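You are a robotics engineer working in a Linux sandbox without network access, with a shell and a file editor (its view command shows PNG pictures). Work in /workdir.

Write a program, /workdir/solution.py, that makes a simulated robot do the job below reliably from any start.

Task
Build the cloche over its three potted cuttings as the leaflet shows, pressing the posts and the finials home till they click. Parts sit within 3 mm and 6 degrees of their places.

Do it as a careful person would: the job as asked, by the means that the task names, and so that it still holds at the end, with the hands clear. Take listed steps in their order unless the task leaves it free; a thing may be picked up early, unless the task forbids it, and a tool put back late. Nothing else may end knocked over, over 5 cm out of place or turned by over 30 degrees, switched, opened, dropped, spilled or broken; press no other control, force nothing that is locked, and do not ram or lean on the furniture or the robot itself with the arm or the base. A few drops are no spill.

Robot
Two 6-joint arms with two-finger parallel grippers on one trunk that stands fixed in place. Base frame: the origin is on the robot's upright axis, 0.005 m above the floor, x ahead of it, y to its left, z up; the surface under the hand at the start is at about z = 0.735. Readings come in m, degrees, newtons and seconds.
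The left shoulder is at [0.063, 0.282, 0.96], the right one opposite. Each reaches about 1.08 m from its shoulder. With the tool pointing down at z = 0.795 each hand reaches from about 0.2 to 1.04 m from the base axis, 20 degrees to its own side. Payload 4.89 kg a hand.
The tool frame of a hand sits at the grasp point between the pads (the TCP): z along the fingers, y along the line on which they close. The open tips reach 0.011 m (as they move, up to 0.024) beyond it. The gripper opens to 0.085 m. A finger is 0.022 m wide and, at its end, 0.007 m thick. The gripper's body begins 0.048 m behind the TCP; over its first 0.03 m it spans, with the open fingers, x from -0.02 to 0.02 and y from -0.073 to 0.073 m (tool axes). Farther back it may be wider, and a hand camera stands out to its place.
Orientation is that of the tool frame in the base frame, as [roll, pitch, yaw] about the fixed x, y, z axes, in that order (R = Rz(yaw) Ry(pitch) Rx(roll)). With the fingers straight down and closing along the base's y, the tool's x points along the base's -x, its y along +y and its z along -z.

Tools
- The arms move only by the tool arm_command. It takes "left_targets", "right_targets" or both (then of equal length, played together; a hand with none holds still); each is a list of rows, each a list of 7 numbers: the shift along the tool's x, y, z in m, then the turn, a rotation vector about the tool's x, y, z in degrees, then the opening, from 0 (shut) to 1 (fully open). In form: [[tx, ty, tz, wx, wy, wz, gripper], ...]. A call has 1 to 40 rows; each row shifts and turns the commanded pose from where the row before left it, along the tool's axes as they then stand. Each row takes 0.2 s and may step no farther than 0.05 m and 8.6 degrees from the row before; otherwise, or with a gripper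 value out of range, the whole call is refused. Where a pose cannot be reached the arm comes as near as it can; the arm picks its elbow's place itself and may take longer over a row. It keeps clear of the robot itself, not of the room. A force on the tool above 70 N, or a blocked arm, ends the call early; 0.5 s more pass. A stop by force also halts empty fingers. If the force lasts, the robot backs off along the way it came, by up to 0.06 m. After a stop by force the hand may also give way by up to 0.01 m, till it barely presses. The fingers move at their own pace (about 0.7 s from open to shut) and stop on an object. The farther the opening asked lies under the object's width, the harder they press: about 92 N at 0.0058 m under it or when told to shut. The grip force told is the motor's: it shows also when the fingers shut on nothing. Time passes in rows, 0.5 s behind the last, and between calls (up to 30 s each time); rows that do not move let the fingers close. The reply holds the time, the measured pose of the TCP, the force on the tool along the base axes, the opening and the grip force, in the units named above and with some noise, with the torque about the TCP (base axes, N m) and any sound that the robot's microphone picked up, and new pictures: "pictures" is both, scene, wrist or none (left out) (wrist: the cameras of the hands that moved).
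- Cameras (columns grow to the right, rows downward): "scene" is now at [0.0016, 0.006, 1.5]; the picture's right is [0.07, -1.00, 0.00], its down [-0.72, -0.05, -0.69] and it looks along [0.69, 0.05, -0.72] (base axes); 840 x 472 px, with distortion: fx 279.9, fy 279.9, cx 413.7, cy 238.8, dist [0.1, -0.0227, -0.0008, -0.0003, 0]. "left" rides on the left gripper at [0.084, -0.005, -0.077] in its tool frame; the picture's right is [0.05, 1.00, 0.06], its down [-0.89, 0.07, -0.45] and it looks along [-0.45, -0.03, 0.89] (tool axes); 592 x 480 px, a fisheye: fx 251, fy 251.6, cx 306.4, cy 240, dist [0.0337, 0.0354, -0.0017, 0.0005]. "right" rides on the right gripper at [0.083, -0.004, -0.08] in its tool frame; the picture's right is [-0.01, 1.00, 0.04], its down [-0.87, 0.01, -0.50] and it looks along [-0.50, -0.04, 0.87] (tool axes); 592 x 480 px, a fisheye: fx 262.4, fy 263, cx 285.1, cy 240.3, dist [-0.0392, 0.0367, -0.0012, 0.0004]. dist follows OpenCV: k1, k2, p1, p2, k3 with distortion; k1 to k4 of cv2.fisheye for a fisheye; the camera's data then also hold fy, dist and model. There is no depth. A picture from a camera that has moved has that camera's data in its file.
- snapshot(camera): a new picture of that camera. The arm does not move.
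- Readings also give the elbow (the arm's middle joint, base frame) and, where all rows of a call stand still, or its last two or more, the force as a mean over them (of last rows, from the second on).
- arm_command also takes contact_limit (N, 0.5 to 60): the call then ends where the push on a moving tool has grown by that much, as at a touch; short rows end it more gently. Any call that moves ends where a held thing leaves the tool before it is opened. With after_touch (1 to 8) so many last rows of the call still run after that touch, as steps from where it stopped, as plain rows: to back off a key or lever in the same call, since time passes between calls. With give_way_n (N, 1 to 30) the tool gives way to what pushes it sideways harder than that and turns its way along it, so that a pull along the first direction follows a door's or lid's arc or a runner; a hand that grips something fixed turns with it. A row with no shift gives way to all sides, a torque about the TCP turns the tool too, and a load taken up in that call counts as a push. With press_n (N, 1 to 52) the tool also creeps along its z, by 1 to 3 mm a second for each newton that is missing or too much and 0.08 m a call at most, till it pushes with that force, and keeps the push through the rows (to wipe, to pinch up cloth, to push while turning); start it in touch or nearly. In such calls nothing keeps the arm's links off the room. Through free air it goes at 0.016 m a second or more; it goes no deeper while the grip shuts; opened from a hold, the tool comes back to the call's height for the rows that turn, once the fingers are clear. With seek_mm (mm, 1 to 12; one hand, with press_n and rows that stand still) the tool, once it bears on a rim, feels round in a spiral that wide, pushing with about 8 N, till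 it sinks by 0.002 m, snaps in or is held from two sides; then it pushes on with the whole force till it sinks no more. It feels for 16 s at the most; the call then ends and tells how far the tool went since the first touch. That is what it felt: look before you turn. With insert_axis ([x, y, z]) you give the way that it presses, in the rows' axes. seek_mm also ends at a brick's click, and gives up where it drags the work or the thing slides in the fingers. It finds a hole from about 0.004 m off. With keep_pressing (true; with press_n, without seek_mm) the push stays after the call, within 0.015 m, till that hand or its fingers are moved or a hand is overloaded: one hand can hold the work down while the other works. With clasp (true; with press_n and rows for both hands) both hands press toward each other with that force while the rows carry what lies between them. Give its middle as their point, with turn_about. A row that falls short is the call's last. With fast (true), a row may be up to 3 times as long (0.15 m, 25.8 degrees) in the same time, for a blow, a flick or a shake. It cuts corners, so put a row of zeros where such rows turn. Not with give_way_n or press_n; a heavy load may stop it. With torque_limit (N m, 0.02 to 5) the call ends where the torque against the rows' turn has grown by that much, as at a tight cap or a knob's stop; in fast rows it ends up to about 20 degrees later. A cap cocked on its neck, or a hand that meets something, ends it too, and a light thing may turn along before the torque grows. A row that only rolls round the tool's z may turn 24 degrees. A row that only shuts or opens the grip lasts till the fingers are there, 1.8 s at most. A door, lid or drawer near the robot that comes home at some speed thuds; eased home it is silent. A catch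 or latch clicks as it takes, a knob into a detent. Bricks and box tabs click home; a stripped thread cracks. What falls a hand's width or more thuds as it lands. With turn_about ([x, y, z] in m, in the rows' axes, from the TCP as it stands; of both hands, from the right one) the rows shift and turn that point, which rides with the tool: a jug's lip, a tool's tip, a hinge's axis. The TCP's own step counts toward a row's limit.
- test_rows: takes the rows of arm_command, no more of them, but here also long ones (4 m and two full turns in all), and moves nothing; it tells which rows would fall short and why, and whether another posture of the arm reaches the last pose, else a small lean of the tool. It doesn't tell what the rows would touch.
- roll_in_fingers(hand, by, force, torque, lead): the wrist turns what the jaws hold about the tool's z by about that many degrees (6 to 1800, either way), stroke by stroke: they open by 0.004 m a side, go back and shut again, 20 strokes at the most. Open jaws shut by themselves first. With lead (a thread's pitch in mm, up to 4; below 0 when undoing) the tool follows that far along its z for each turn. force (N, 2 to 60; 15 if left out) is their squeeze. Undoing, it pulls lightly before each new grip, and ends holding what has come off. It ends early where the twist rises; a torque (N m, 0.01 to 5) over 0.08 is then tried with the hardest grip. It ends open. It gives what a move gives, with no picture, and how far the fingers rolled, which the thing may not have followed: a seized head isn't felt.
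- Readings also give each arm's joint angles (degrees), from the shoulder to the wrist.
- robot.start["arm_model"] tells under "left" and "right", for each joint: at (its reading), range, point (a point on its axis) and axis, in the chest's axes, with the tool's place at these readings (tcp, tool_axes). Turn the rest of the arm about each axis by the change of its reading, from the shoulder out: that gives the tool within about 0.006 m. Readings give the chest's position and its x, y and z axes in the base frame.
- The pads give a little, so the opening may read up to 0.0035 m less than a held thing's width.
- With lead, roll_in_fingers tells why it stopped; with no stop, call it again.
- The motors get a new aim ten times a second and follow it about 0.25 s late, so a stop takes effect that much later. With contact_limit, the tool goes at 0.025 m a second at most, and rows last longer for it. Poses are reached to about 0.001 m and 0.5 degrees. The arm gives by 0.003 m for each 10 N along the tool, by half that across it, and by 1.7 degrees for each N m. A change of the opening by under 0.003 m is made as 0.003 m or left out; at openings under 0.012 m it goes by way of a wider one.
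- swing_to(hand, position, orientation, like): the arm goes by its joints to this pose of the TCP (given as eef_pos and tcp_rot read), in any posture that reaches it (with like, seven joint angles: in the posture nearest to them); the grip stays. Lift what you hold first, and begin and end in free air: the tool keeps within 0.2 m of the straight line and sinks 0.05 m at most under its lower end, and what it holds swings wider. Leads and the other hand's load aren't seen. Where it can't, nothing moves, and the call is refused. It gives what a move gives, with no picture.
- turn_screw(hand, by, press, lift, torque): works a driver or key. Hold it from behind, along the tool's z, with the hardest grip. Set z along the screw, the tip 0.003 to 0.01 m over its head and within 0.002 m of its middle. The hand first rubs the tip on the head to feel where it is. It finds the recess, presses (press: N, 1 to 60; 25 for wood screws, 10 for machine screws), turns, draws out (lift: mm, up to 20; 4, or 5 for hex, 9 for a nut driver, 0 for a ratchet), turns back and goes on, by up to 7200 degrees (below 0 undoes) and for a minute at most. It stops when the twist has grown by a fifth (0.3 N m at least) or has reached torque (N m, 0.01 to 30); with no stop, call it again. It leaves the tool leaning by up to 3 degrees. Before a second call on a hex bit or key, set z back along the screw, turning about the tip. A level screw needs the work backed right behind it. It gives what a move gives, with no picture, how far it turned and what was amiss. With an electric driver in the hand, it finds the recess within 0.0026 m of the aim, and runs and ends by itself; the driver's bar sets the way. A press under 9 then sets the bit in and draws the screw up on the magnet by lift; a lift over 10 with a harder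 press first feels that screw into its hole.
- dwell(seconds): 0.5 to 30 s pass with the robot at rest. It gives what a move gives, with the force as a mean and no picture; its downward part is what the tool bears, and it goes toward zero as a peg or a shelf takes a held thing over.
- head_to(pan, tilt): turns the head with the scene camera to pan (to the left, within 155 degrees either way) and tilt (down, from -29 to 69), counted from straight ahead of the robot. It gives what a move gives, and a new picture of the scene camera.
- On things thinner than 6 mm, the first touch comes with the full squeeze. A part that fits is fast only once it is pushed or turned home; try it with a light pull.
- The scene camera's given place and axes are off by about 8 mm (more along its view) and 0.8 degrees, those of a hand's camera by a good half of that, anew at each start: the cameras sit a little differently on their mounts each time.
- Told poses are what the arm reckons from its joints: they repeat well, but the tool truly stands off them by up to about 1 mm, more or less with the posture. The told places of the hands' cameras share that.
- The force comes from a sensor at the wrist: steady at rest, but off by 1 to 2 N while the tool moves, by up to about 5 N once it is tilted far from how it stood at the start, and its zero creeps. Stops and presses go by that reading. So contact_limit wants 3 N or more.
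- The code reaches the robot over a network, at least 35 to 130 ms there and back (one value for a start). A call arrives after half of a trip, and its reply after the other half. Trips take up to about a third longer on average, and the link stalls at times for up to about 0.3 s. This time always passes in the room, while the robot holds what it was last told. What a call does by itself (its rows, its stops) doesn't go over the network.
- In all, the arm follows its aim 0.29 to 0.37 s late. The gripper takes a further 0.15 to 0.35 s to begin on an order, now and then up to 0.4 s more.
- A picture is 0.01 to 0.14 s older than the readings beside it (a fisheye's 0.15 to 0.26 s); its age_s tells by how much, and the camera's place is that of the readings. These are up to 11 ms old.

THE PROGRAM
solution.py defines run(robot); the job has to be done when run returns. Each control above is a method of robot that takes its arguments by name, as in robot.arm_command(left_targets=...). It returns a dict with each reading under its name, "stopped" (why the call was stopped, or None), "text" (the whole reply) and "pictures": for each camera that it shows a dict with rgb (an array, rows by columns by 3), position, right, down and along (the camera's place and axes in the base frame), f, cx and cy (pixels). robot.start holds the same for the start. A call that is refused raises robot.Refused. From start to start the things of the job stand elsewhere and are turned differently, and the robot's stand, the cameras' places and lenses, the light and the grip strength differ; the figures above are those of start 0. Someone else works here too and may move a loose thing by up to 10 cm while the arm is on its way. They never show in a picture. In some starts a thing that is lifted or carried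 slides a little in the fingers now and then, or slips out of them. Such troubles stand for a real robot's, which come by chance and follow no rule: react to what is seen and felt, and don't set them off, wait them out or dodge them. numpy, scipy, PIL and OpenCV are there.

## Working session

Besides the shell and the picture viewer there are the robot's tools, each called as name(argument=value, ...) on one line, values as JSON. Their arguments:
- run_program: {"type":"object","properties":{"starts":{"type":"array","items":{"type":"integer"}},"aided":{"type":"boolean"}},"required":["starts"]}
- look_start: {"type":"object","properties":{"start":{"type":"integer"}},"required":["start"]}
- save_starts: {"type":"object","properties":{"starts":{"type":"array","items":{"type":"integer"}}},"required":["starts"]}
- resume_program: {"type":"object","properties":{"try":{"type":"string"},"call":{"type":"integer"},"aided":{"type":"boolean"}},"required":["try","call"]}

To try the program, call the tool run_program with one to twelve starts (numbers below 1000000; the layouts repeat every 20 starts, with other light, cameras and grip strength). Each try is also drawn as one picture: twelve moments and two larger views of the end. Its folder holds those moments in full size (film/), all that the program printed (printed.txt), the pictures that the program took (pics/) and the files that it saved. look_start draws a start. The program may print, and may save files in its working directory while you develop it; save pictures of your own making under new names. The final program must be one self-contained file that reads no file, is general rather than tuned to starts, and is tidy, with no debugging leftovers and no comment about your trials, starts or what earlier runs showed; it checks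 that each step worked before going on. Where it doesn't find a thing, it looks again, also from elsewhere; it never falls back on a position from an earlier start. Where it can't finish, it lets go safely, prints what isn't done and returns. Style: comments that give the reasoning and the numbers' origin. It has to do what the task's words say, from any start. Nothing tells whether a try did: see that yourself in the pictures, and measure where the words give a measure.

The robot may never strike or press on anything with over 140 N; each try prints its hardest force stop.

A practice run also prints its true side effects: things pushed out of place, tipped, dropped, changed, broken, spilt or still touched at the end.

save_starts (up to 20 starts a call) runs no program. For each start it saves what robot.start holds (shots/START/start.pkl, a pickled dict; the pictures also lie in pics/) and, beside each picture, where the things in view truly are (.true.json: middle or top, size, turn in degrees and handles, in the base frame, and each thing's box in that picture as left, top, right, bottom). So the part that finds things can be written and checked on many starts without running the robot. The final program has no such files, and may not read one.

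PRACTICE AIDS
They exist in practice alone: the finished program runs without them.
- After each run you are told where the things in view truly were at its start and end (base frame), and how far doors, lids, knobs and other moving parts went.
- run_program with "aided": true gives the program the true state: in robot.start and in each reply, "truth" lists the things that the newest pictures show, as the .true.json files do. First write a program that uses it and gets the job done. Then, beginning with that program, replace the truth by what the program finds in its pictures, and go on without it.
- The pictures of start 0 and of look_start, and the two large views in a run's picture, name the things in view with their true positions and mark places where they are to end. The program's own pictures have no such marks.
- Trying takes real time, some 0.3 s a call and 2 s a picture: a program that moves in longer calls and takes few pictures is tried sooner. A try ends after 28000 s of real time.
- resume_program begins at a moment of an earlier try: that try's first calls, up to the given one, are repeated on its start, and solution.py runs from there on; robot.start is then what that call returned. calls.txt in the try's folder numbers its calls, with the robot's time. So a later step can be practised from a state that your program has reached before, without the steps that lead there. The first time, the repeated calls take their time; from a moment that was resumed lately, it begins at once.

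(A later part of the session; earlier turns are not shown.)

```bash
cd /workdir && cat src/c_find.py src/c_world.py
```

```text
# ---------------------------------------------------------------------------
# Finding the parts on the table, roughly
# ---------------------------------------------------------------------------

CELL = 2.5 * MM
PLAN_X, PLAN_Y = np.arange(0.25, 1.15, CELL), np.arange(-0.75, 0.75, CELL)


def plan_points(height, every=1):
    x, y = np.meshgrid(PLAN_X[::every], PLAN_Y[::every])
    return np.dstack([x, y, np.full_like(x, height)])


def signs(view, table):
    """For each kind of surface, how much each pixel looks like it, from 0 to 1.

    Colours are taken as logarithms against the table's, which cancels the light's and the
    camera's cast. So measured, red over green is -0.25 for the paint and the panes' edges,
    0.15 for brass and 0.6 for clay and leaves. Blue over green is -0.65 for brass in good
    light and -0.2 in glare.
    """
    logs = np.log(cv2.GaussianBlur(view.rgb, (0, 0), 0.7) + 4)
    middle = plan_points(table, 8)[15:-15, 12:-14].reshape(-1, 3)
    middle = middle[view.shows(middle)]
    if len(middle):
        logs -= np.median(sample(logs, view.project(middle)[None])[0], 0)
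    red, light, blue = logs[..., 0] - logs[..., 1], logs[..., 1], logs[..., 2] - logs[..., 1]
    disc = cv2.getStructuringElement(cv2.MORPH_ELLIPSE, (9, 9))
    # Upright edges all run towards the pixel that lies straight below the camera.
    rows, columns = np.indices(light.shape)
    outward = unit(np.dstack([columns, rows]) - view.project(view.pose[:3, 3] - UP))
    across, down = cv2.Scharr(light, -1, 1, 0) / 32, cv2.Scharr(light, -1, 0, 1) / 32
    upright = (abs(across * outward[..., 1] - down * outward[..., 0])
               - 2 * abs(across * outward[..., 0] + down * outward[..., 1])).astype(np.float32)
    return {
        "table": (ramp(abs(red), 0.15, 0.08) * ramp(abs(blue), 0.2, 0.12)
                  * ramp(light, -0.45, -0.25)),
        "paint": ramp(red, -0.08, -0.2),
        "leaf": ramp(red, 0.25, 0.45) * ramp(blue, -0.7, -0.4),
        "brass": (ramp(blue + np.maximum(red, 0) / 2, -0.07, -0.3)
                  * ramp(abs(red - 0.15), 0.35, 0.23)),
        "acrylic": (ramp(cv2.morphologyEx(red, cv2.MORPH_BLACKHAT, disc), 0.02, 0.1)
                    * ramp(light, -0.4, -0.2)),
        # A post mirrors what is round it; only its grooves are always dark.
        "groove": ramp(cv2.dilate(upright, None), 0.02, 0.1) * ramp(abs(red - 0.05), 0.25, 0.15),
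    }


def small_spots(layer):
    """A layer without whatever is longer than 50 mm, such as the hedge's yellow leaves."""
    half = round(0.025 / CELL)
    longer = np.zeros_like(layer)
    for angle in np.radians(np.arange(0, 180, 10)):
        end = np.rint(half * np.array([np.cos(angle), np.sin(angle)])).astype(int)
        line = cv2.line(np.zeros((2 * half + 1,) * 2, np.uint8), half - end, half + end, 1)
        longer = np.maximum(longer, cv2.morphologyEx(layer, cv2.MORPH_OPEN, line))
    return np.maximum(layer - cv2.dilate(longer, None, iterations=2), 0)


class Plan:
    """The table as seen from straight above, put together from several views."""

    def __init__(self, views, table, scale):
        self.views, self.table, self.size = views, table, scale * MM
        self.signs = [signs(view, table) for view in views]
        # The fence and the hedge have specks of every colour, but no table round them.
        self.on_table = ndimage.gaussian_filter(self.layer("table", 0), 0.03 / CELL) ** 2

    def layer(self, surface, height):
        """The signs of a surface at a height in mm: the views agree only on what is that high."""
        points = plan_points(self.table + height * self.size, 4)
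        cells = np.dstack(np.meshgrid(np.arange(len(PLAN_X)), np.arange(len(PLAN_Y)))) / 4
        total, weights = 0.0, 0.02
        for view, found in zip(self.views, self.signs):
            away = norm(points - view.pose[:3, 3], axis=2)
            shown = view.shows(points.reshape(-1, 3)).reshape(away.shape)
            weight = sample((shown / (1 + (away / 0.35) ** 6)).astype(np.float32), cells)
            pixels = sample(view.project(points).astype(np.float32), cells)
            total, weights = total + weight * sample(found[surface], pixels), weights + weight
        return total / weights

    def stencil(self, shapes, yaw):
        """A filter that adds up the means over some (weight, outline in mm) shapes."""
        half = int(max(abs(np.array(shape)[:, :2]).sum(1).max() for _, shape in shapes)
                   * self.size / CELL) + 1
        stencil = np.zeros((2 * half + 1,) * 2, np.float32)
        for weight, shape in shapes:
            corners = apply(turn(z=yaw), shape)[:, :2] * self.size / CELL + half
            fine = np.zeros((4 * len(stencil),) * 2, np.float32)
            cv2.fillConvexPoly(fine, cv2.convexHull(np.rint(4 * corners + 1.5).astype(np.int32)), 1)
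            stencil += weight * 16 / fine.sum() * cv2.resize(fine, stencil.shape,
                                                             interpolation=cv2.INTER_AREA)
        return stencil

    def matches(self, layers, yaws=(0,), count=4, apart=0.03):
        """The poses on the table that suit some (layer, shapes) pairs best."""
        scores, angles = np.full(layers[0][0].shape, -np.inf), np.zeros(layers[0][0].shape)
        for yaw in yaws:
            score = sum(cv2.filter2D(layer, -1, self.stencil(shapes, yaw))
                        for layer, shapes in layers)
            angles[score > scores], scores = yaw, np.maximum(score, scores)
        points, found, least = plan_points(self.table), [], max(0.02, scores.max() / 8)
        while len(found) < count and scores.max() > least:
            cell = np.unravel_index(scores.argmax(), scores.shape)
            found.append(shift(*points[cell]) @ turn(z=angles[cell]))
            scores[norm(points - points[cell], axis=2) < apart] = -np.inf
        return found

    def candidates(self, part, pieces):
        """The places on the table where these landmarks of a part show, the clearest first."""
        def patch(length, width, x=0.0, y=0.0):
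            return block(length, width, 0, 0, x, y)

        def contrast(length, width, margin, weight=1.0, place=(0, 0)):
            """The mean over a rectangle less the mean over a margin round it."""
            inner, outer = length * width, (length + 2 * margin) * (width + 2 * margin)
            weight *= outer / (outer - inner)
            return [(weight, patch(length, width, *place)),
                    (-weight, patch(length + 2 * margin, width + 2 * margin, *place))]

        name, yaws = pieces[0].name, range(0, 180, 4)
        foot = (pieces[0].pose[2, 3] - part.pose[2, 3]) / self.size
        slots = [(piece.name, piece.local[:2, 3] / self.size) for piece in pieces[1:]]
        if name == "base":
            shapes = contrast(BASE_LENGTH, BASE_WIDTH, 20)
            return self.matches([(self.layer("paint", BASE_TOP), shapes)], yaws, apart=0.1)
        if name == "frame":
            shapes = contrast(151, 94, 21, -0.8) + contrast(192, 135, 20, 0.4)
            return self.matches([(self.layer("paint", foot + FRAME_HEIGHT), shapes)],
                                yaws, apart=0.1)
        if name == "roof":
            return self.matches([(self.layer("paint", foot + RIDGE_TOP), contrast(178, 17, 25)),
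                                 (self.layer("paint", foot + 12), contrast(178, 122, 25, 0.5))],
                                yaws, count=10, apart=0.05)
        if name == "pot":
            layers = [(self.layer("leaf", z), contrast(32, 32, 8, 0.5)) for z in (40, 60)]
            return self.matches(layers, count=8, apart=0.035)
        if name == "finial":
            layer = small_spots(self.layer("brass", 9)) * self.on_table
            return self.matches([(layer, contrast(22, 12, 10))], range(0, 180, 15), 6, apart=0.02)
        if name == "post stand" and slots:
            layer = np.sort([self.layer("groove", z) for z in (40, 60, 80, 100)], 0)[:2].mean(0)
            shapes = [s for _, place in slots for s in contrast(16, 16, 16, 1 / len(slots), place)]
            return self.matches([(layer, shapes)], range(0, 360, 4), count=3)
        if name == "pane stand" and slots:
            layer = self.layer("acrylic", PANE_FLOOR + PANE_HEIGHT)
            shapes = [s for pane, place in slots
                      for s in contrast(PANE_LENGTHS[pane], 4, 12, 1 / len(slots), place)]
            return self.matches([(layer, shapes)], range(0, 360, 3), count=3)
        return []


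# ---------------------------------------------------------------------------
# Keeping track of the parts
# ---------------------------------------------------------------------------

SEEN = 0.42     # agreement: a part in its place gives 0.45 to 0.85, the bare table 0.15 to 0.35


class World:
    """Where the parts are, as far as the cameras and the hands have told."""

    def __init__(self, robot, hands):
        self.robot, self.hands = robot, hands
        self.table = 0.74       # to within 15 mm, till the base has been measured
        self.unpack(1.0)

    def unpack(self, scale):
        """Lists the kit at this scale, with nothing found yet."""
        self.scale, self.kit = scale, make_kit(scale)
        names = ["base", "post stand", "pane stand", "frame", "roof"] + 3 * ["pot"] + 2 * ["finial"]
        self.parts = [Part(self.kit[name], NOWHERE) for name in names]
        self.base, posts, panes = self.parts[:3]
        for slot, pane in zip(np.arange(4) - 1.5, np.repeat(list(PANE_LENGTHS), 2)):
            for name, place, stand in (("post", (slot * POST_PITCH, 0, POST_FLOOR), posts),
                                       (pane, (0, slot * PANE_PITCH, PANE_FLOOR), panes)):
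                local = shift(*np.multiply(place, scale * MM))
                self.parts.append(Part(self.kit[name], local, stand))

    def others(self, part=None):
        return [other for other in self.parts if other is not part and other.is_found()]

    def built(self):
        return [part for part in self.parts if part.carrier is self.base]

    def loose(self):
        return [part for part in self.others()
                if part.kind.seats and part.carrier not in (self.base, *self.hands)]

    def missing(self):
        return [part for part in self.parts if part.carrier is None and not part.is_found()]

    def load(self, hand):
        return next((part for part in self.parts if part.carrier is hand), None)

    def top_near(self, way, sweep):
        """The height of what stands near a way; at least a post's, as things may be moved."""
        corners = np.vstack([part.corners() for part in self.parts
                             if part.carrier not in self.hands])
        near = norm(corners[:, None, :2] - way, axis=2).min(1) < sweep + 0.1
        return corners[near, 2].max(initial=self.table + 0.14)

    def mark_out(self):
        """Notes the ground that the kit takes up: that much is surely table."""
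        corners = np.vstack([part.corners() for part in self.others()])[:, :2]
        self.borders, self.far_edge = ConvexHull(corners).equations, corners[:, 0].max()

    def beyond_ground(self, points):
        return (points[..., :2] @ self.borders[:, :2].T + self.borders[:, 2]).max()

    def free_places(self, part):
        """Places on the table with room all round."""
        places = plan_points(self.table + 0.01, 16).reshape(-1, 1, 3)
        return [shift(*place[0, :2], self.table) for place in places
                if self.beyond_ground(place) < -0.015
                and all(other.clearance(place, 0.04) > 0 for other in self.others(part))]

    # Looking ----------------------------------------------------------------

    def look(self, hand):
        return View(self.robot.snapshot(camera=hand.side)["pictures"][hand.side], hand)

    def is_vacant(self, points, part, margin):
        return all(other.clearance(points, margin) > 0 for other in self.others(part))

    def variants(self, part, pose):
        """The ways in which a part may stand or lie at about this pose."""
        if part.name == "post":     # the stand's holes are round
            return [pose @ turn(z=yaw) for yaw in (0, -30, 30)]
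        if part.name == "finial" and pose[2, 3] < self.table + 0.02:
            place = shift(*Part(part.kind, pose).middle()[:2], self.table)
            on_tip = place @ shift(z=FINIAL_LENGTH * MM * self.scale) @ turn(x=180)
            return [place, on_tip] + [place @ turn(z=yaw) @ LYING for yaw in range(0, 360, 30)]
        return [pose]

    def best_fit(self, part, places, views, span):
        """Fits a part near each (pose, carrier) and leaves it at the best; tells if it was seen."""
        contents = [other for other in self.parts if other.carrier is part is not self.base]

        def state():
            return [(piece, piece.local, piece.carrier) for piece in [part] + contents]

        def restore(saved):
            for piece, local, carrier in saved:
                piece.local, piece.carrier = local, carrier

        best, start = SEEN, state()
        winner = start
        for place, carrier in places:
            near = sorted(views, key=lambda view: distance(view.tool, place))[:4]
            for pose in self.variants(part, place):
                restore(start)
                part.put(pose, carrier)
                is_round = len(part.kind.turns) > 4 and abs(pose[2, 2]) > 0.7
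                fit(part, near, self.others(), (span, span, 0, 0, 0, 0 if is_round else 16))
                for piece in contents:
                    self.locate(piece, near)
                found = agreement(part, near, self.others())
                if found > best and (part.name != "finial"
                                     or self.is_vacant(part.corners(), part, -3 * MM)):
                    best, winner = found, state()
        restore(winner)
        return best > SEEN

    def locate(self, part, views):
        """Corrects a part's pose by these views; tells whether it is still there."""
        span = 7 if part.is_upright() else 14       # mm; what lies may have rolled
        return self.best_fit(part, [(part.pose, part.carrier)], views, span)

    def seek(self, part, plan):
        """Looks for a missing part where it was lost, and wherever the plan shows signs of it."""
        places = [place for place in plan.candidates(part, landmarks(part, self.parts))
                  if self.is_vacant(place[None, :3, 3] + 0.01 * UP, part, 5 * MM)]
        if part is self.base:
            places += [place @ turn(z=180) for place in places]
        # A small outline fits any clutter, so for small parts the clearest colour goes first.
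        rounds = [[place] for place in places] if part.name in ("pot", "finial") else []
        for chosen in rounds or [places]:
            on_table = [(place, None) for place in chosen]
            if self.best_fit(part, part.haunts + on_table, plan.views, 9):
                self.locate(part, plan.views)
                break

    def take_stock(self, views):
        """Checks all that stands on the table, and seeks what is not surely where it was."""
        for part in self.others():
            if part.carrier is None and (part.name == "finial" or not self.locate(part, views)):
                part.put(NOWHERE)
        plan = Plan(views, self.table, self.scale)
        for part in self.missing():
            self.seek(part, plan)

    def measure(self, views):
        """Takes the cameras' mounts, the table's height and the kit's scale from the base.

        Tells whether that worked, which it does only if this is the base and it lay still.
        """
        scale, pose = calibrate(self.base, views, self.hands), self.base.pose
        self.unpack(scale)
        self.base.put(pose)
        if np.percentile([agreement(self.base, [view], [self.base]) for view in views], 20) > SEEN:
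            self.table = pose[2, 3]
            return True
        for hand in self.hands:
            hand.mount = np.zeros(6)
        self.unpack(1.0)
        return False

    def note_grip(self, part, hand):
        """Corrects a part's pose in the hand, so that the camera's errors cancel at its seat."""
        is_wide = len(part.kind.feet) > 1
        fit(part, [self.look(hand)], self.others(),
            (2 * is_wide, 1.5, 0, 0.7, 0, 1.5 * is_wide), hand.pose)

    def note_slide(self, part, view):
        """Sees whether the held part has slid down; one view tells that only where it is plain."""
        pose = part.pose
        level = shift(*view.tool[:3, 3]) @ turn(z=bearing(view.tool[:3, 1]) - 90)
        as_taken = fit(part, [view], self.others(), (1, 1, 1.5, 0, 1, 0), level)
        part.put(shift(z=-13 * MM) @ pose, part.carrier)
        as_slid = fit(part, [view], self.others(), (1, 1, 11, 0, 1, 0), level)
        if as_slid > max(SEEN, as_taken + 0.09):
            pose = shift(z=(part.pose - pose)[2, 3]) @ pose
        part.put(pose, part.carrier)

    def shows_seated(self, part, views):
        """Whether these views show a part on the base within the 3 mm that the job allows."""
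        self.locate(self.base, views)
        seat = part.local
        found = fit(part, views, self.others(), (2.5, 2.5, 2.5, 0, 0, 0))
        part.local = seat
        return found > SEEN
```

```bash
cd /workdir && cat src/d_job.py
```

```text
# ---------------------------------------------------------------------------
# The job
# ---------------------------------------------------------------------------

STEPS = ("pot", "post", "short pane", "long pane", "frame", "roof", "finial")   # the leaflet's
HEADROOM = 0.04         # under whatever travels over the table; a load may slide by 20 mm
HOVER = 0.03            # over the mouth of a seat
LOOK_HEIGHT = 0.065     # over a grip: the part is then in full view ahead of the fingertips
SIDE_PUSH = 2.5         # N; more than friction gives under a light touch
MAX_PRESS = 58          # N; a push fit takes up to 49 N, and the arm stops at 70 N
EASY_STRETCH = 0.78     # shoulder to wrist, with some reach to spare
AWKWARD = 13            # cost; standing a finial up comes to 9.5 at its best
PARK_X, PARK_Y = 0.28, 0.55     # where the idle hand waits, on its own side
PATIENCE = 5            # setbacks in a row before the job is given up


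def excess(value, allowed):
    return max(0.0, value - allowed)


class Builder:
    def __init__(self, robot):
        self.hands = [Hand(robot, "left"), Hand(robot, "right")]
        self.world = World(robot, self.hands)
        self.may_slide = True       # the base is moved once at most, and only if need be
        self.failures = []          # (hand, pose) of the grips that did not work

    # Planning ---------------------------------------------------------------

    def cost(self, hand, pose, part, rise):
        """How awkward it is to handle a part at this pose and so much above; inf if impossible."""
        stretch, bend, roll = hand.posture(shift(z=rise) @ pose)
        if stretch > MAX_STRETCH or abs(roll) > MAX_ROLL or abs(bend) > 60:
            return np.inf
        centres, radii = hand.spheres(pose, part.kind.opening)
        gap = min(0.03, (centres[:, 2] - radii)[radii > 0.009].min() - self.world.table,
                  *(other.clearance(centres, radii) for other in self.world.others(part)
                    if distance(other.pose, pose) < 0.55))
        # The other hand is parked; its open fingers and the room kept round them take 0.12 m.
        if gap < 0 or (radii - hand.sign * centres[:, 1]).max() > PARK_Y - 0.12:
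            return np.inf
        failed = sum(other is hand and distance(tried, pose) < 0.02
                     and turn_between(tried, pose) < 40 for other, tried in self.failures)
        # The leaflet and the plants behind the kit and the fence beside the table are not
        # modelled, so the hand had better stay between the kit and the robot.
        astray = (excess((centres[:, 0] + radii).max(), self.world.far_edge - 0.03)
                  + excess((abs(centres[:, 1]) + radii).max(), 0.7)
                  + excess(-hand.sign * pose[1, 3], 0.2))
        return (0.02 / (gap + 0.002) + (excess(stretch, 0.76) + excess(0.3, stretch)) / 0.02
                + excess(abs(roll), 90) / 100 + abs(bend) / 60 + astray / 0.03
                + angle_between(pose[:3, 2], -UP) / 12 + 2 * failed ** 2)

    def stretch(self, hand, part):
        return min(hand.posture(shift(z=part.kind.lift) @ part.pose @ grip)[0]
                   for grip in part.kind.grips)

    def plan(self, part, goals, grips=None):
        """The best (cost, hand, grip, goal) to take a part to one of these poses."""
        kind = part.kind
        picks = [(self.cost(hand, part.pose @ grip, part, kind.lift), hand, grip)
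                 for hand in self.hands for grip in grips or kind.grips]
        best, known = (np.inf, None, None, None), {}
        for first, hand, grip in sorted(picks, key=lambda pick: pick[0]):
            if first >= best[0]:
                break
            for goal in goals:
                key = hand.side, tuple((goal @ grip).round(4).flat)
                if key not in known:
                    known[key] = self.cost(hand, goal @ grip, part, kind.depth + 0.01)
                if first + known[key] < best[0]:
                    best = first + known[key], hand, grip, goal
        return best

    def free_seats(self, kind):
        """The seats on the base that are still empty, in all their ways round."""
        taken = [part.local for part in self.world.built() if part.kind is kind]
        return [seat @ way for seat in kind.seats for way in kind.turns
                if all(distance(seat, other) > 0.01 for other in taken)]

    def plan_seat(self, part):
        return self.plan(part, [self.world.base.pose @ seat for seat in self.free_seats(part.kind)])

    # Moving about -----------------------------------------------------------

    def go(self, hand, *corners, **options):
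        """A move through free air."""
        stopped = hand.move(*corners, rest=1, **options)
        if not hand.is_at(hand.aim):
            hand.aim = hand.pose
        if stopped:
            raise Setback(f"the {hand.side} arm was stopped: {stopped}")

    def fly(self, hand, goal):
        """Goes up, over everything on the way, and down to this pose."""
        load = self.world.load(hand)
        hang, sweep = 0.03, 0.11
        if load is not None:
            corners = apply(load.local, load.kind.corners)
            hang = max(hang, *((-corners @ pose[2, :3]).max() for pose in (hand.aim, goal)))
            sweep = max(sweep, norm(corners, axis=1).max() + 0.02)
        sweep += 0.3 * max(norm(pose[:2, 2]) for pose in (hand.aim, goal))      # a leaning wrist
        way = np.linspace(hand.aim[:2, 3], goal[:2, 3], 20)
        height = self.world.top_near(way, sweep) + hang + HEADROOM
        corners = [shift(z=0.01) @ hand.aim]
        if norm(way[0] - way[-1]) > 0.015 or turn_between(hand.aim, goal) > 10:
            ends = [hand.drawn_in(shift(z=excess(height, pose[2, 3])) @ pose)
                    for pose in (corners[0], goal)]
            corners = ends if norm((ends[0] - corners[0])[:2, 3]) < MM else corners + ends
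        self.go(hand, *[corner for corner in corners if distance(corner, goal) > 3 * MM], goal)

    def park(self, hand):
        """Takes a hand back to its own side, out of the other's way."""
        home = shift(PARK_X, hand.sign * PARK_Y, self.world.table + 0.34) @ tool_axes()
        if distance(hand.aim, home) > 0.02:
            self.fly(hand, home)

    def travel(self, hand, goal):
        for other in self.hands:
            if other is not hand:
                self.park(other)
        self.fly(hand, goal)

    # Looking ----------------------------------------------------------------

    def view_from(self, hand, pose):
        hand.opening = FULL_OPENING
        self.travel(hand, hand.drawn_in(pose, EASY_STRETCH))
        return self.world.look(hand)

    def overview(self, attempt):
        """Pictures of the whole table from above; each attempt looks from other places."""
        ahead, out, yaw = [(0, 0, 0), (0.1, 0.13, 25), (-0.1, 0.07, -25)][attempt % 3]
        return [self.view_from(hand, shift(x + ahead, (y + out) * hand.sign, self.world.table + 0.3)
                               @ tool_axes(yaw * hand.sign))
                for hand in self.hands
                for x, y in ((0.58, 0.36), (0.84, 0.34), (0.8, 0.06), (0.58, 0.06))]

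    def views_over(self, hand, place):
        """Two close pictures of a place, with the camera on either side of it."""
        above = shift(*place + 0.11 * UP) @ tool_axes(bearing(place - hand.shoulder))
        return [self.view_from(hand, above @ turn(z=yaw)) for yaw in (-80, 80)]

    def views_of_base(self):
        """Pictures of the base from all round, with the camera a quarter of a metre off."""
        middle, views = self.world.base.middle(), []
        for hand in self.hands[::-1]:
            for yaw, lean, tilt in ((0, 25, 0), (-100, 0, 0), (-50, 10, 20), (50, 10, -20),
                                    (100, 0, 0), (155, 0, 0)):
                axes = (tool_axes(bearing(middle - hand.shoulder) + yaw * hand.sign, lean)
                        @ turn(x=tilt * hand.sign))
                views.append(self.view_from(hand, shift(*middle) @ axes
                                            @ shift(-0.01 if lean else -0.07, 0, -0.195)))
        return views

    def survey(self):
        """Measures the base, and by it the cameras; then finds the rest of the kit."""
        world = self.world
        for attempt in range(3):
            views = self.overview(attempt)
            poses = Plan(views, world.table, 1.0).candidates(world.base, [world.base])
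            for pose in poses[:1 + attempt]:
                world.base.put(pose)
                if world.measure(self.views_of_base()):
                    world.take_stock(views)
                    for again in (1, 2):
                        if world.missing():
                            world.take_stock(self.overview(attempt + again))
                    return world.mark_out()
        raise GiveUp("the base is not to be found")

    # Taking and setting parts -----------------------------------------------

    def pick(self, part, planner):
        """Takes a part as planner(part) says; returns the hand and the part's goal."""
        kind, world = part.kind, self.world
        for _ in range(3):
            _, hand, grip, goal = planner(part)
            if hand is None:
                raise Setback(f"no hand can take the {part.name} to its place")
            hand.opening, planned = max(kind.opening, 0.06), part.pose
            self.travel(hand, hand.drawn_in(shift(z=LOOK_HEIGHT) @ planned @ grip))
            if not world.locate(part, [world.look(hand)]):
                raise Setback(f"the {part.name} is not where it was")
            # The plan holds if, in one of its ways round, the part is turned much as expected.
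            changes = [turn_between(planned, part.pose @ way) for way in kind.turns]
            if min(changes) < 15:
                part.local = part.local @ kind.turns[np.argmin(changes)]
                break
        else:
            raise Setback(f"it is unclear how the {part.name} lies")
        target = part.pose @ grip
        self.failures.append((hand, target))    # until it has worked
        hand.opening = kind.opening
        self.go(hand, hand.drawn_in(shift(z=0.05) @ target), step=5 * MM)
        hand.move(target, step=4 * MM, contact_limit=5)
        if distance(hand.pose, target) > 3 * MM:
            raise Setback(f"the fingers met something on their way to the {part.name}")
        hand.set_opening(kind.shut)
        if not hand.grips(kind.width):
            width = hand.width
            hand.set_opening(max(kind.opening, width + 0.01))
            raise Setback(f"the fingers shut to {width / MM:.1f} mm on the {part.name}")
        self.failures.pop()
        # The pads centre the part and square it to themselves; the rest stays as it was.
        miss = inv(hand.pose) @ target
        miss = shift(miss[0, 3], 0, miss[2, 3]) @ turn(y=turn_vector(miss)[1])
        stand, part.haunts = part.carrier, [(part.pose, part.carrier)]
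        part.put(hand.pose @ miss @ inv(grip), hand)
        world.note_grip(part, hand)
        if stand is not None and stand.name == "pane stand":
            self.slide_stand(hand, stand)
        self.go(hand, shift(z=kind.lift) @ hand.aim, step=10 * MM)
        return hand, goal

    def lower(self, hand, part, goal, depth):
        """Lowers the held part by feel into a seat of this depth; tells whether it got there.

        A push from the side means that it has found the opening, and the tool yields.
        Without one it stands on a rim, and the tool circles, wider each time.
        """
        def height():
            return part.pose[2, 3] - goal[2, 3]

        hand.tare()
        radii = [3.0 * MM, 2.4 * MM, 1.8 * MM, 1.3 * MM, 0.8 * MM]
        for attempt in range(12):
            before = height()
            # Slowly at the seat's mouth and near its bottom, faster in between.
            if not (hand.sink(8 * MM, 1.5 * MM) or hand.sink(excess(height(), 4 * MM), 5 * MM, 6)):
                hand.sink(15 * MM, 1.5 * MM)
            dbg('touch', part.name, height() / MM)
            if not hand.grips(part.kind.width):
                raise Setback(f"the {part.name} has slipped out of the fingers")
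            if height() > 3 * MM and attempt % 4 == 0:
                self.world.note_slide(part, self.world.look(hand))
            # A slide in the fingers that is too small to see makes a part seem to stop short.
            is_in = height() < min(0.6 * depth, 0.025) and before - height() < 3 * MM
            if height() < 3 * MM or is_in and attempt >= 2:
                return True
            level, middle = hand.aim, part.pose[:3, 3]
            bearing_down = shift(z=-2 * MM) @ level
            hand.move(bearing_down, rest=2)
            before = height()
            dbg('  bear', before / MM, hand.push(), hand.twist(middle))
            if norm(hand.push()[:2]) < SIDE_PUSH:
                if not radii:
                    break
                radius = radii.pop()
                circles = [shift(radius * np.cos(a), radius * np.sin(a))
                           @ swivel(middle, 0.4 * radius / MM * np.sin(1.5 * a)) @ bearing_down
                           for a in np.arange(1, 17) * np.pi / 4]
                hand.play(circles + circles[-1:] * 2)
                dbg('  wiggle', radius / MM, height() / MM, hand.push(), hand.twist(middle))
                if before - height() < 0.8 * MM and norm(hand.push()[:2]) < 2 * SIDE_PUSH:
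                    hand.move(shift(z=MM) @ level)
                    continue
            push, twist = hand.push()[:2], hand.twist(middle)
            aside = push * GIVE_ACROSS + unit(push) * 0.5 * MM * (norm(push) > 1.5)
            yaw = np.clip(3 * twist, -0.5, 0.5) * (abs(twist) > 0.12)
            hand.move(shift(*aside, 2 * MM) @ swivel(middle, yaw) @ hand.aim)
        hand.relax()
        return False

    def press(self, hand):
        """Pushes down harder and harder till the part clicks; tells whether it did."""
        def clicked():
            return any(word in sound for sound in hand.sounds for word in ("snap", "click"))

        start = hand.pose
        for _ in range(14):
            push = hand.push()
            dbg('  push', push, (hand.pose - start)[:3, 3] / MM, hand.sounds)
            # A click is 1.3 mm deep; a tool that sinks twice as far is sliding along the part.
            if clicked() or push[2] > MAX_PRESS - 2 or (start - hand.pose)[2, 3] > 2.5 * MM:
                break
            # The arm does not give evenly; that shows as a push or a drift to the side.
            aside = push[:2] * GIVE_ACROSS + (start - hand.pose)[:2, 3]
            more = min(12, MAX_PRESS - push[2]) * GIVE_ALONG
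            if hand.move(shift(*aside, -more) @ hand.aim, rest=2):
                break
        hand.relax()
        return clicked()

    def press_on_top(self, hand, part, goal):
        """Where the grip is too weak to press by, the shut fingers' ends press on the part's top.

        Tells whether it clicked. The hand ends up holding the part as before.
        """
        kind, held = part.kind, shift(z=(goal - part.pose)[2, 3]) @ hand.aim
        top = apply(held @ part.local, UP * (kind.corners[:, 2].max() + 8 * MM))
        above = make_pose(top, held[:3, :3]) @ shift(z=-tip_reach(0))
        hand.set_opening(kind.opening)
        self.go(hand, above, step=10 * MM)
        hand.set_opening(0)
        hand.tare()
        has_clicked = hand.sink(11 * MM, 1.5 * MM) and self.press(hand)
        self.go(hand, above)
        hand.set_opening(kind.opening)
        hand.move(held, step=4 * MM, contact_limit=TOUCH)
        hand.set_opening(kind.shut)
        dbg('TOP', has_clicked, hand.width / MM)
        return has_clicked

    def set_in(self, hand, part, seat):
        """Takes the held part to its seat and puts it home; tells whether that worked."""
        kind, world = part.kind, self.world

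        def tool_at(height):
            return hand.drawn_in(shift(z=kind.depth + height) @ world.base.pose @ seat
                                 @ inv(part.local), MAX_STRETCH + 3 * MM)

        self.travel(hand, tool_at(HOVER))
        view = world.look(hand)
        world.note_slide(part, view)
        if part.name not in COVERS and not world.locate(world.base, [view]):
            raise Setback("the cloche is not where it was")
        self.go(hand, shift(z=excess(hand.aim[2, 3], tool_at(HOVER)[2, 3])) @ tool_at(HOVER))
        if hand.move(tool_at(3 * MM), step=4 * MM, contact_limit=TOUCH):
            self.go(hand, shift(z=4 * MM) @ hand.aim)
        else:
            hand.settle(tool_at(3 * MM), apply(part.local, kind.feet), kind.play)
        hand.sounds.clear()
        goal = world.base.pose @ seat
        part.haunts[1:] = [(goal, None if kind.clicks else world.base)]
        return (self.lower(hand, part, goal, kind.depth)
                and (not kind.clicks or self.press(hand) or self.press_on_top(hand, part, goal)))

    def let_go(self, hand, part, pose, carrier=None):
        hand.set_opening(part.kind.opening)
        part.put(pose, carrier)
        self.go(hand, hand.drawn_in(shift(z=LOOK_HEIGHT) @ hand.aim), step=20 * MM)

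    def bring_down(self, hand, part, pose):
        """Takes the held part down to the table or into its stand; tells whether it got there."""
        above = shift(z=part.kind.lift) @ pose @ inv(part.local)
        self.travel(hand, hand.drawn_in(shift(z=HOVER) @ above))
        hand.move(above, step=4 * MM, contact_limit=TOUCH)
        is_down = self.lower(hand, part, pose, part.kind.lift)
        hand.relax()
        return is_down

    # Bringing things within reach -------------------------------------------

    def base_way(self):
        """The poses of the shortest clear slide that brings the base's seats within easy reach."""
        world, base = self.world, self.world.base
        if not self.may_slide:
            return [base.pose]
        needs = {(part.kind, tuple(hand for hand in self.hands if self.stretch(hand, part) < 0.79)
                  if part.name != "finial" else ()) for part in world.loose()}

        def strain(pose):
            return max((min(hand.posture(shift(z=kind.depth) @ pose @ seat @ kind.grips[0])[0]
                            for hand in able or self.hands)
                        for kind, able in needs for seat in kind.seats), default=0)

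        def way(x, y, yaw):
            return [shift(t * x, t * y) @ base.pose @ turn(z=t * yaw) for t in np.linspace(0, 1, 6)]

        def gaps(poses):
            """To each other thing, and to where the table may end. Finials can be moved aside."""
            rim = np.vstack([apply(pose, base.kind.edges[:, 0] * [1, 1, 0.4]) for pose in poses])
            return np.array([part.clearance(rim, 0) for part in world.others(base)
                             if part.carrier is None and part.name != "finial"]
                            + [0.035 - world.beyond_ground(rim)])

        best, allowed = [base.pose], np.minimum(gaps([base.pose]), 0.025) - 3 * MM
        least = 10 * excess(strain(base.pose), EASY_STRETCH) - 0.05
        slides = np.mgrid[-0.2:0.001:0.01, -0.14:0.141:0.02, -24:25:12].reshape(3, -1).T
        for length, slide in sorted(zip(norm(slides * [1, 1, 0.003], axis=1), slides.tolist())):
            if length < least:
                poses = way(*slide)
                price = length + 10 * excess(strain(poses[-1]), EASY_STRETCH)
                if price < least and np.all(gaps(poses) >= allowed):
                    best, least = poses, price
        return best

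    def slide_base(self, hand):
        """Draws the base nearer by the post that the hand has just clicked into it."""
        base, way = self.world.base, self.base_way()
        if len(way) > 1 and not self.crowding(way, 0.04):
            goal = way[-1] @ inv(base.pose) @ hand.aim
            dbg('OFFSET', (way[-1] - base.pose)[:2, 3] * 1e3, turn_vector(way[-1] @ inv(base.pose)))
            if abs(hand.posture(goal)[2]) < MAX_ROLL and hand.posture(goal)[0] < MAX_STRETCH:
                self.go(hand, *[pose @ inv(base.pose) @ hand.aim for pose in way[1:]], step=6 * MM)
                hand.relax()
                base.put(way[-1])
                self.may_slide = False

    def slide_stand(self, hand, stand):
        """Draws a stand nearer by the part just gripped, if another in it is out of reach."""
        worst = max((self.stretch(hand, part) for part in self.world.loose()
                     if part.carrier is stand), default=0)
        if worst > MAX_STRETCH - 3 * MM:
            # Less than the 5 cm by which a thing counts as out of its place.
            start, way = hand.aim, min(worst - 0.792, 0.04)
            hand.move(shift(*(way * unit(hand.shoulder[:2] - start[:2, 3]))) @ start, step=3 * MM,
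                      contact_limit=12)
            hand.relax()
            dbg('STAND', way / MM, (hand.pose - start)[:2, 3] / MM, hand.force)
            stand.put(shift(*(hand.pose - start)[:2, 3]) @ stand.pose)

    def crowding(self, poses, room):
        """The finials that would have less room than this beside the base at any of these poses."""
        bases = [Part(self.world.base.kind, pose) for pose in poses]
        return [part for part in self.world.loose() if part.name == "finial"
                and any(base.clearance(part.middle()[None], room) < 0 for base in bases)]

    def finial_places(self, finial, way):
        """The free places, well off the base's way, from which a finial gets onto the roof best."""
        grip = finial.kind.grips[0]
        onward = [min(50, *(self.cost(hand, way[-1] @ seat @ grip, finial, HOVER)
                            for seat in self.free_seats(finial.kind))) for hand in self.hands]

        def price(place):
            return (min(self.cost(hand, place @ grip, finial, HOVER) + more
                        for hand, more in zip(self.hands, onward))
                    + excess(0.26, min(distance(place, pose) for pose in way)) / 0.01
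                    + norm(place[:2, 3]) / 0.1)

        places = sorted(self.world.free_places(finial), key=price)[:6]
        return [place @ turn(z=yaw) for place in places for yaw in range(0, 360, 30)
                if price(place) < price(places[0]) + 3]

    def move_finial(self, finial, places, grips):
        hand, goal = self.pick(finial, lambda part: self.plan(part, places, grips))
        if not self.bring_down(hand, finial, goal):
            raise Setback("the finial does not come down on the table")
        self.let_go(hand, finial, goal)

    def lay_handy(self, finial, way):
        """Lays a finial where a hand has room to lean over it."""
        def price(pose):
            return min(self.cost(hand, pose @ lying_grip(180, 45), finial, LOOK_HEIGHT)
                       for hand in self.hands)

        places, grips = self.finial_places(finial, way), None
        if not finial.is_upright():
            places = sorted((place @ LYING for place in places), key=price)[:8]
            grips = [lying_grip(yaw, lean) for yaw in (0, 180) for lean in range(-45, 31, 15)]
        self.move_finial(finial, places, grips)

    def stand_up(self, finial):
        """Stands a lying finial on the table, since only a grip from above can press it home."""
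        way = [self.world.base.pose]
        places = self.finial_places(finial, way)
        grips = [lying_grip(yaw, lean) for yaw in (0, 180) for lean in (30, 45, 60)]
        dbg('finial cost', self.plan(finial, places, grips)[0])
        if self.plan(finial, places, grips)[0] < (np.inf if finial.haunts else AWKWARD):
            self.move_finial(finial, places, grips)
        else:
            self.lay_handy(finial, way)

    # The steps --------------------------------------------------------------

    def install(self, part):
        world, base = self.world, self.world.base
        _, hand, _, goal = self.plan_seat(part)
        if part.name in COVERS and hand is not None:
            # It will hide its seat from the camera, so the hand looks at that first.
            if not world.locate(base, self.views_over(hand, goal[:3, 3])):
                raise Setback("the cloche is not where it was")
        hand, goal = self.pick(part, self.plan_seat)
        seat = inv(base.pose) @ goal
        if not any(self.set_in(hand, part, seat) for _ in range(1 if part.name in COVERS else 2)):
            raise Setback(f"the {part.name} does not go home")
        if part.name == "post":
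            self.slide_base(hand)
        self.let_go(hand, part, base.pose @ seat, base)
        top = np.r_[part.pose[:2, 3], max(other.corners()[:, 2].max() for other in world.built())]
        if not (world.shows_seated(part, [world.look(hand)])
                or world.shows_seated(part, self.views_over(hand, top))):
            part.haunts = [(part.pose, base)]
            part.put(NOWHERE)
            raise Setback(f"the {part.name} does not show in its seat")

    def put_back(self):
        """Frees the hands after a setback: what they still hold goes back where it came from."""
        for hand in self.hands:
            part = self.world.load(hand)
            hand.aim = hand.pose
            hand.play([hand.aim] * 3)
            if part is not None and hand.grips(part.kind.width):
                self.bring_down(hand, part, part.haunts[0][0])
                self.let_go(hand, part, *part.haunts[0])
            elif part is not None:
                self.let_go(hand, part, NOWHERE)

    def advance(self, name):
        """Does the next thing that this step of the leaflet needs."""
        parts = [part for part in self.world.loose() if part.name == name]
        if not parts or not self.world.base.is_found():
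            raise Setback(f"the {'base' if parts else name} is not to be seen")
        ready = [part for part in parts if part.is_upright()]
        way = self.base_way() if name == "post" else []
        # Once the posts stand, the open gripper needs 75 mm beside them.
        crowded = [finial for finial in self.crowding(way, 0.075) if not finial.haunts]
        if crowded:
            self.lay_handy(crowded[0], way)
        elif ready:
            self.install(min(ready, key=lambda part: self.plan_seat(part)[0]))
        else:
            self.stand_up(parts[0])

    def build(self):
        self.survey()
        setbacks, is_unsure = 0, False
        for name in STEPS:
            while self.free_seats(self.world.kit[name]):
                done = len(self.world.built())
                try:
                    if is_unsure:
                        self.put_back()
                        self.world.take_stock(self.overview(setbacks - 1))
                        is_unsure = False
                    else:
                        self.advance(name)
                except Setback as setback:
                    print(f"Setback: {setback}.")
                    setbacks, is_unsure = setbacks + 1, True
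                    if setbacks > PATIENCE:
                        raise GiveUp(setback) from None
                if len(self.world.built()) > done:
                    setbacks = 0

    def finish(self):
        """Leaves the hands empty and clear of the work, and tells what is not done."""
        try:
            self.put_back()
            for hand in self.hands:
                self.park(hand)
        except (Setback, self.world.robot.Refused) as reason:
            print(f"The hands could not be cleared: {reason}.")
        left = [part.name for part in self.world.parts
                if part.kind.seats and part.carrier is not self.world.base]
        print("Not built in: " + ", ".join(sorted(left, key=STEPS.index)) + "." if left
              else "The cloche is built.")


def run(robot):
    builder = Builder(robot)
    try:
        builder.build()
    except (GiveUp, Setback, robot.Refused) as reason:
        print(f"Giving up: {reason}.")
    builder.finish()
```

```bash
cd /workdir && cat dev/debug.py dev/rl.py dev/t_stock.py dev/sumrun.sh dev/mkres.py; ls runs | tr '\n' ' '; df -h /workdir | tail -1
```

```text
import pickle, time, traceback, sys
np.set_printoptions(precision=1, suppress=True, linewidth=200)
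LOG, DBG = [], open('dbg.txt', 'w')
NAMES = {'cloche base': 'base', 'potted coleus cutting': 'pot', 'short acrylic pane': 'short pane', 'long acrylic pane': 'long pane', 'cloche top frame': 'frame', 'cloche roof': 'roof', 'grooved post': 'post', 'brass finial': 'finial'}
CALLS = [0]
def dbg(*a): print('%4d' % CALLS[0], *[round(float(x), 2) if isinstance(x, (float, np.floating)) else x for x in a], file=DBG, flush=True)
def _err(part, view):
    C = [t for t in (view.truth or []) if NAMES.get(t['name']) == part.name]
    if not C: return ''
    c = part.middle(); t = min(C, key=lambda t: norm(t['centre'] - c))
    e = (t['centre'] - c) * 1e3
    if part.is_upright(): e[2] = (t['foot_top_z'][0] - part.pose[2, 3]) * 1e3
    yaw = (t['yaw'] - bearing(part.pose[:3, 0 if part.is_upright() else 2]) + 45) % 90 - 45
    return 'err %s yaw %.1f tilt %s%s' % (e, yaw, t['tilt'], ' BIG' if norm(e) > 3 else '')
def _wrap(cls, name, after):
    inner = getattr(cls, name)
    def outer(self, *a, **k):
        DEPTH.append(name); before = a[0].pose if a and isinstance(a[0], Part) else None
        try: r = inner(self, *a, **k)
        finally: DEPTH.pop()
        after(self, r, before, *a); return r
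    setattr(cls, name, outer)
DEPTH = []
def _look(self, hand):
    r = self.robot.snapshot(camera=hand.side); CALLS[0] += 1
    v = View(r['pictures'][hand.side], hand); v.truth = r.get('truth')
    LOG.append(dict(call=CALLS[0], tag=sys._getframe(1).f_code.co_name, side=hand.side, pic={k: x for k, x in r['pictures'][hand.side].items() if k != 'rgb'}, tool=hand.pose, width=hand.width, truth=v.truth, scale=self.scale, table=self.table, mounts=[h.mount for h in self.hands],
                    parts=[(q.name, q.local, None if q.carrier is None else q.carrier.side if q.carrier in self.hands else self.parts.index(q.carrier)) for q in self.parts]))
    return v
World.look = _look
_wrap(World, 'locate', lambda w, r, b, p, V: 'take_stock' in DEPTH or dbg('locate', p.name, r, agreement(p, V, w.others()), 'moved', (p.pose - b)[:2, 3] * 1e3, _err(p, V[0])))
_wrap(World, 'note_grip', lambda w, r, b, p, h: dbg('grip', p.name, h.side, h.width / MM, h.squeeze, (p.pose - b)[:3, 3] @ h.pose[:3, :3] * 1e3, turn_vector(inv(b) @ p.pose), 'posture %.2f %.0f %.0f' % h.posture(h.pose), 'lean %.0f' % angle_between(h.pose[:3, 2], -UP)))
_wrap(World, 'note_slide', lambda w, r, b, p, v: dbg('SLIDE' if distance(b, p.pose) > 1e-5 else 'held', p.name, agreement(p, [v], w.others()), (p.pose - b)[:3, 3] * 1e3, _err(p, v)))
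_wrap(World, 'shows_seated', lambda w, r, b, p, V: dbg('SET', p.name, r, agreement(p, V, w.others()), _err(p, V[0])))
_wrap(World, 'measure', lambda w, r, b, V: dbg('measure', r, w.scale * 100, w.table * 1e3, *[h.mount for h in w.hands]))
def _stock(w, r, b, V):
    for p in w.parts:
        near = sorted(V, key=lambda v: distance(v.tool, p.pose))[:4]
        dbg('stock', p.name, *((p.pose[:3, 3] * 1e3, agreement(p, near, w.others()), _err(p, near[0])) if p.is_found() else ['MISSING']))
_wrap(World, 'take_stock', _stock)
_read = Hand.read
def _reading(self, reply):
    _read(self, reply)
    if reply is not self.robot.start: CALLS[0] += 1
    if reply.get('heard') or reply.get('stopped') and 'as much as was asked' not in reply['stopped'].replace('by as much as','as much as'): dbg('EVENT', reply.get('heard'), reply.get('stopped'))
Hand.read = _reading
Setback.__init__ = lambda self, *a: (dbg('SETBACK', *a), Exception.__init__(self, *a))[1]
_run = run
def run(robot):
    try: _run(robot)
    except Exception: traceback.print_exc(file=sys.stdout)
    pickle.dump(LOG, open('log.pkl', 'wb'))
import pickle, glob, time, types, sys
from PIL import Image
exec(open('/tmp/all.py').read()); dbg=lambda *a:None
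np.set_printoptions(precision=2, suppress=True, linewidth=200)
_s=open('/workdir/dev/vis.py').read(); exec(_s[_s.index('NAMES ='):_s.index('RUNS=')]+_s[_s.index('def overlay'):_s.index('def loadcal')])
class Run:
    def __init__(s,d):
        s.d=d if '/' in d else '/workdir/runs/'+d; s.L=pickle.load(open(s.d+'/log.pkl','rb')); s.P=sorted(glob.glob(s.d+'/pics/*.png'),key=lambda f:int(f.split('/')[-1].split('_')[0]))[3:]; s.kits={}
    def index(s,call): return next(i for i,l in enumerate(s.L) if l['call']>=call)
    def get(s,i,state=None):
        l=s.L[i]; m=s.L[i if state is None else state]
        H=[type('H',(),dict(side=k,mount=x,pose=l['tool'],width=l['width']))() for k,x in zip(('left','right'),m['mounts'])]
        w=World.__new__(World); w.hands=H; w.table=m['table']; w.scale=m['scale']
        if w.scale not in s.kits: s.kits[w.scale]=make_kit(w.scale)
        w.kit=s.kits[w.scale]; w.parts=[Part(w.kit[n],p) for n,p,c in m['parts']]; w.base=w.parts[0]
        for p,(_,_,c) in zip(w.parts,m['parts']): p.carrier=None if c is None else H[c=='right'] if isinstance(c,str) else w.parts[c]
        v=View(dict(l['pic'],rgb=np.array(Image.open(s.P[i]).convert('RGB'))),H[l['side']=='right']); v.truth=l['truth']; v.tag=l['tag']; v.call=l['call']
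        return w,v
def nearest(w,v,name=None): return min((p for p in w.parts if p.kind.seats and name in(None,p.name)),key=lambda p:norm((p.middle()-v.tool[:3,3])[:2]))
from rl import *
for d in sys.argv[1:]:
    r=Run(d); V=[r.get(i,21)[1] for i in range(8)]; w=r.get(21)[0]; b=w.base.pose; w.unpack(w.scale); w.base.put(b); t0=time.time(); w.take_stock(V); T=sum((v.truth for v in V),[]); o=[]; worst=0
    for p in w.parts:
        C=[t for t in T if NAMES.get(t['name'])==p.name]
        if C:
            e=min(norm(t['centre']-p.middle()) for t in C)*1e3
            if p.name=='finial': o.append('fin %.0f %.2f'%(e,agreement(p,sorted(V,key=lambda v:distance(v.tool,p.pose))[:4],w.others())))
            else: worst=max(worst,e)
    print(d[-7:],*o,'rest %.0f'%worst,'%.0fs'%(time.time()-t0),flush=True)
#!/bin/bash
for d in /workdir/runs/$1_start*; do echo "== $d $(tail -1 $d/calls.txt | cut -c1-40)"; grep -E "TOP|SETBACK|SLIDE|BIG|MISSING|OFFSET|STAND|SET .* False|locate .* False|EVENT" $d/dbg.txt | grep -v "EVENT snap None" | grep -v "as much as was asked" | grep -v "stock .*BIG" | cut -c1-130; echo "wiggles: $(grep -c wiggle $d/dbg.txt) bears: $(grep -c bear $d/dbg.txt) snaps: $(grep -c 'EVENT snap' $d/dbg.txt)"; tail -1 $d/printed.txt; done
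"""mkres.py RUN CALL 'python code using b, w, hand(side)' : solution.py that resumes with the world as logged at the look with this call."""
import sys,pickle,base64,subprocess
L=pickle.load(open(f'/workdir/runs/{sys.argv[1]}/log.pkl','rb')); l=next(l for l in L if l['call']>=int(sys.argv[2])); l0=next(l for l in L if l['tag']=='pick')
st=dict(scale=l['scale'],table=l['table'],mounts=[m.tolist() for m in l['mounts']],states=[[(n,p.tolist(),c) for n,p,c in x['parts']] for x in (l0,l)])
subprocess.run(['/workdir/mk.sh','debug'])
open('/workdir/solution.py','a').write(f'''
ST={dict(st,scale=float(st['scale']),table=float(st['table']))!r}
def _survey(b):
    w=b.world; w.unpack(ST['scale']); w.table=ST['table']; CALLS[0]={sys.argv[2]}
    for h,m in zip(b.hands,ST['mounts']): h.mount=np.array(m)
    for i,state in enumerate(ST['states']):
        for p,(n,P,c) in zip(w.parts,state):
            old=(p.pose,p.carrier)
            p.local=np.array(P); p.carrier=None if c is None else b.hands[c=='right'] if isinstance(c,str) else w.parts[c]
            if isinstance(c,str): p.carrier.opening=p.kind.shut; p.haunts=[old]
        if i==0: w.mark_out()
    left,right=b.hands
    exec({sys.argv[3] if len(sys.argv)>3 else 'pass'!r},dict(globals(),**locals()))
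Builder.survey=_survey
''')
002_start0 003_start0 005_start0 006_start0 007_start0 008_start0 009_start0 010_start0 011_start1 012_start0 012_start1 012_start2 012_start3 013_start10 013_start11 013_start4 013_start5 013_start6 013_start7 013_start8 013_start9 014_start0 014_start1 014_start19 014_start9 015_start22 015_start23 015_start24 015_start25 015_start26 015_start27 015_start28 015_start30 016_start27 017_start14 017_start22 017_start25 017_start27 017_start32 017_start39 018_start22 019_start23 019_start40 019_start51 019_start53 019_start55 019_start56 019_start57 019_start58 020_start23 021_start23 021_start51 021_start53 021_start61 021_start62 021_start64 021_start66 021_start68 022_start100 022_start103 022_start105 022_start107 022_start109 022_start110 022_start112 022_start115 022_start116 022_start119 023_start14 023_start22 023_start25 023_start27 023_start32 023_start51 /dev/vda        252G  4.4G   77G   6% /
```

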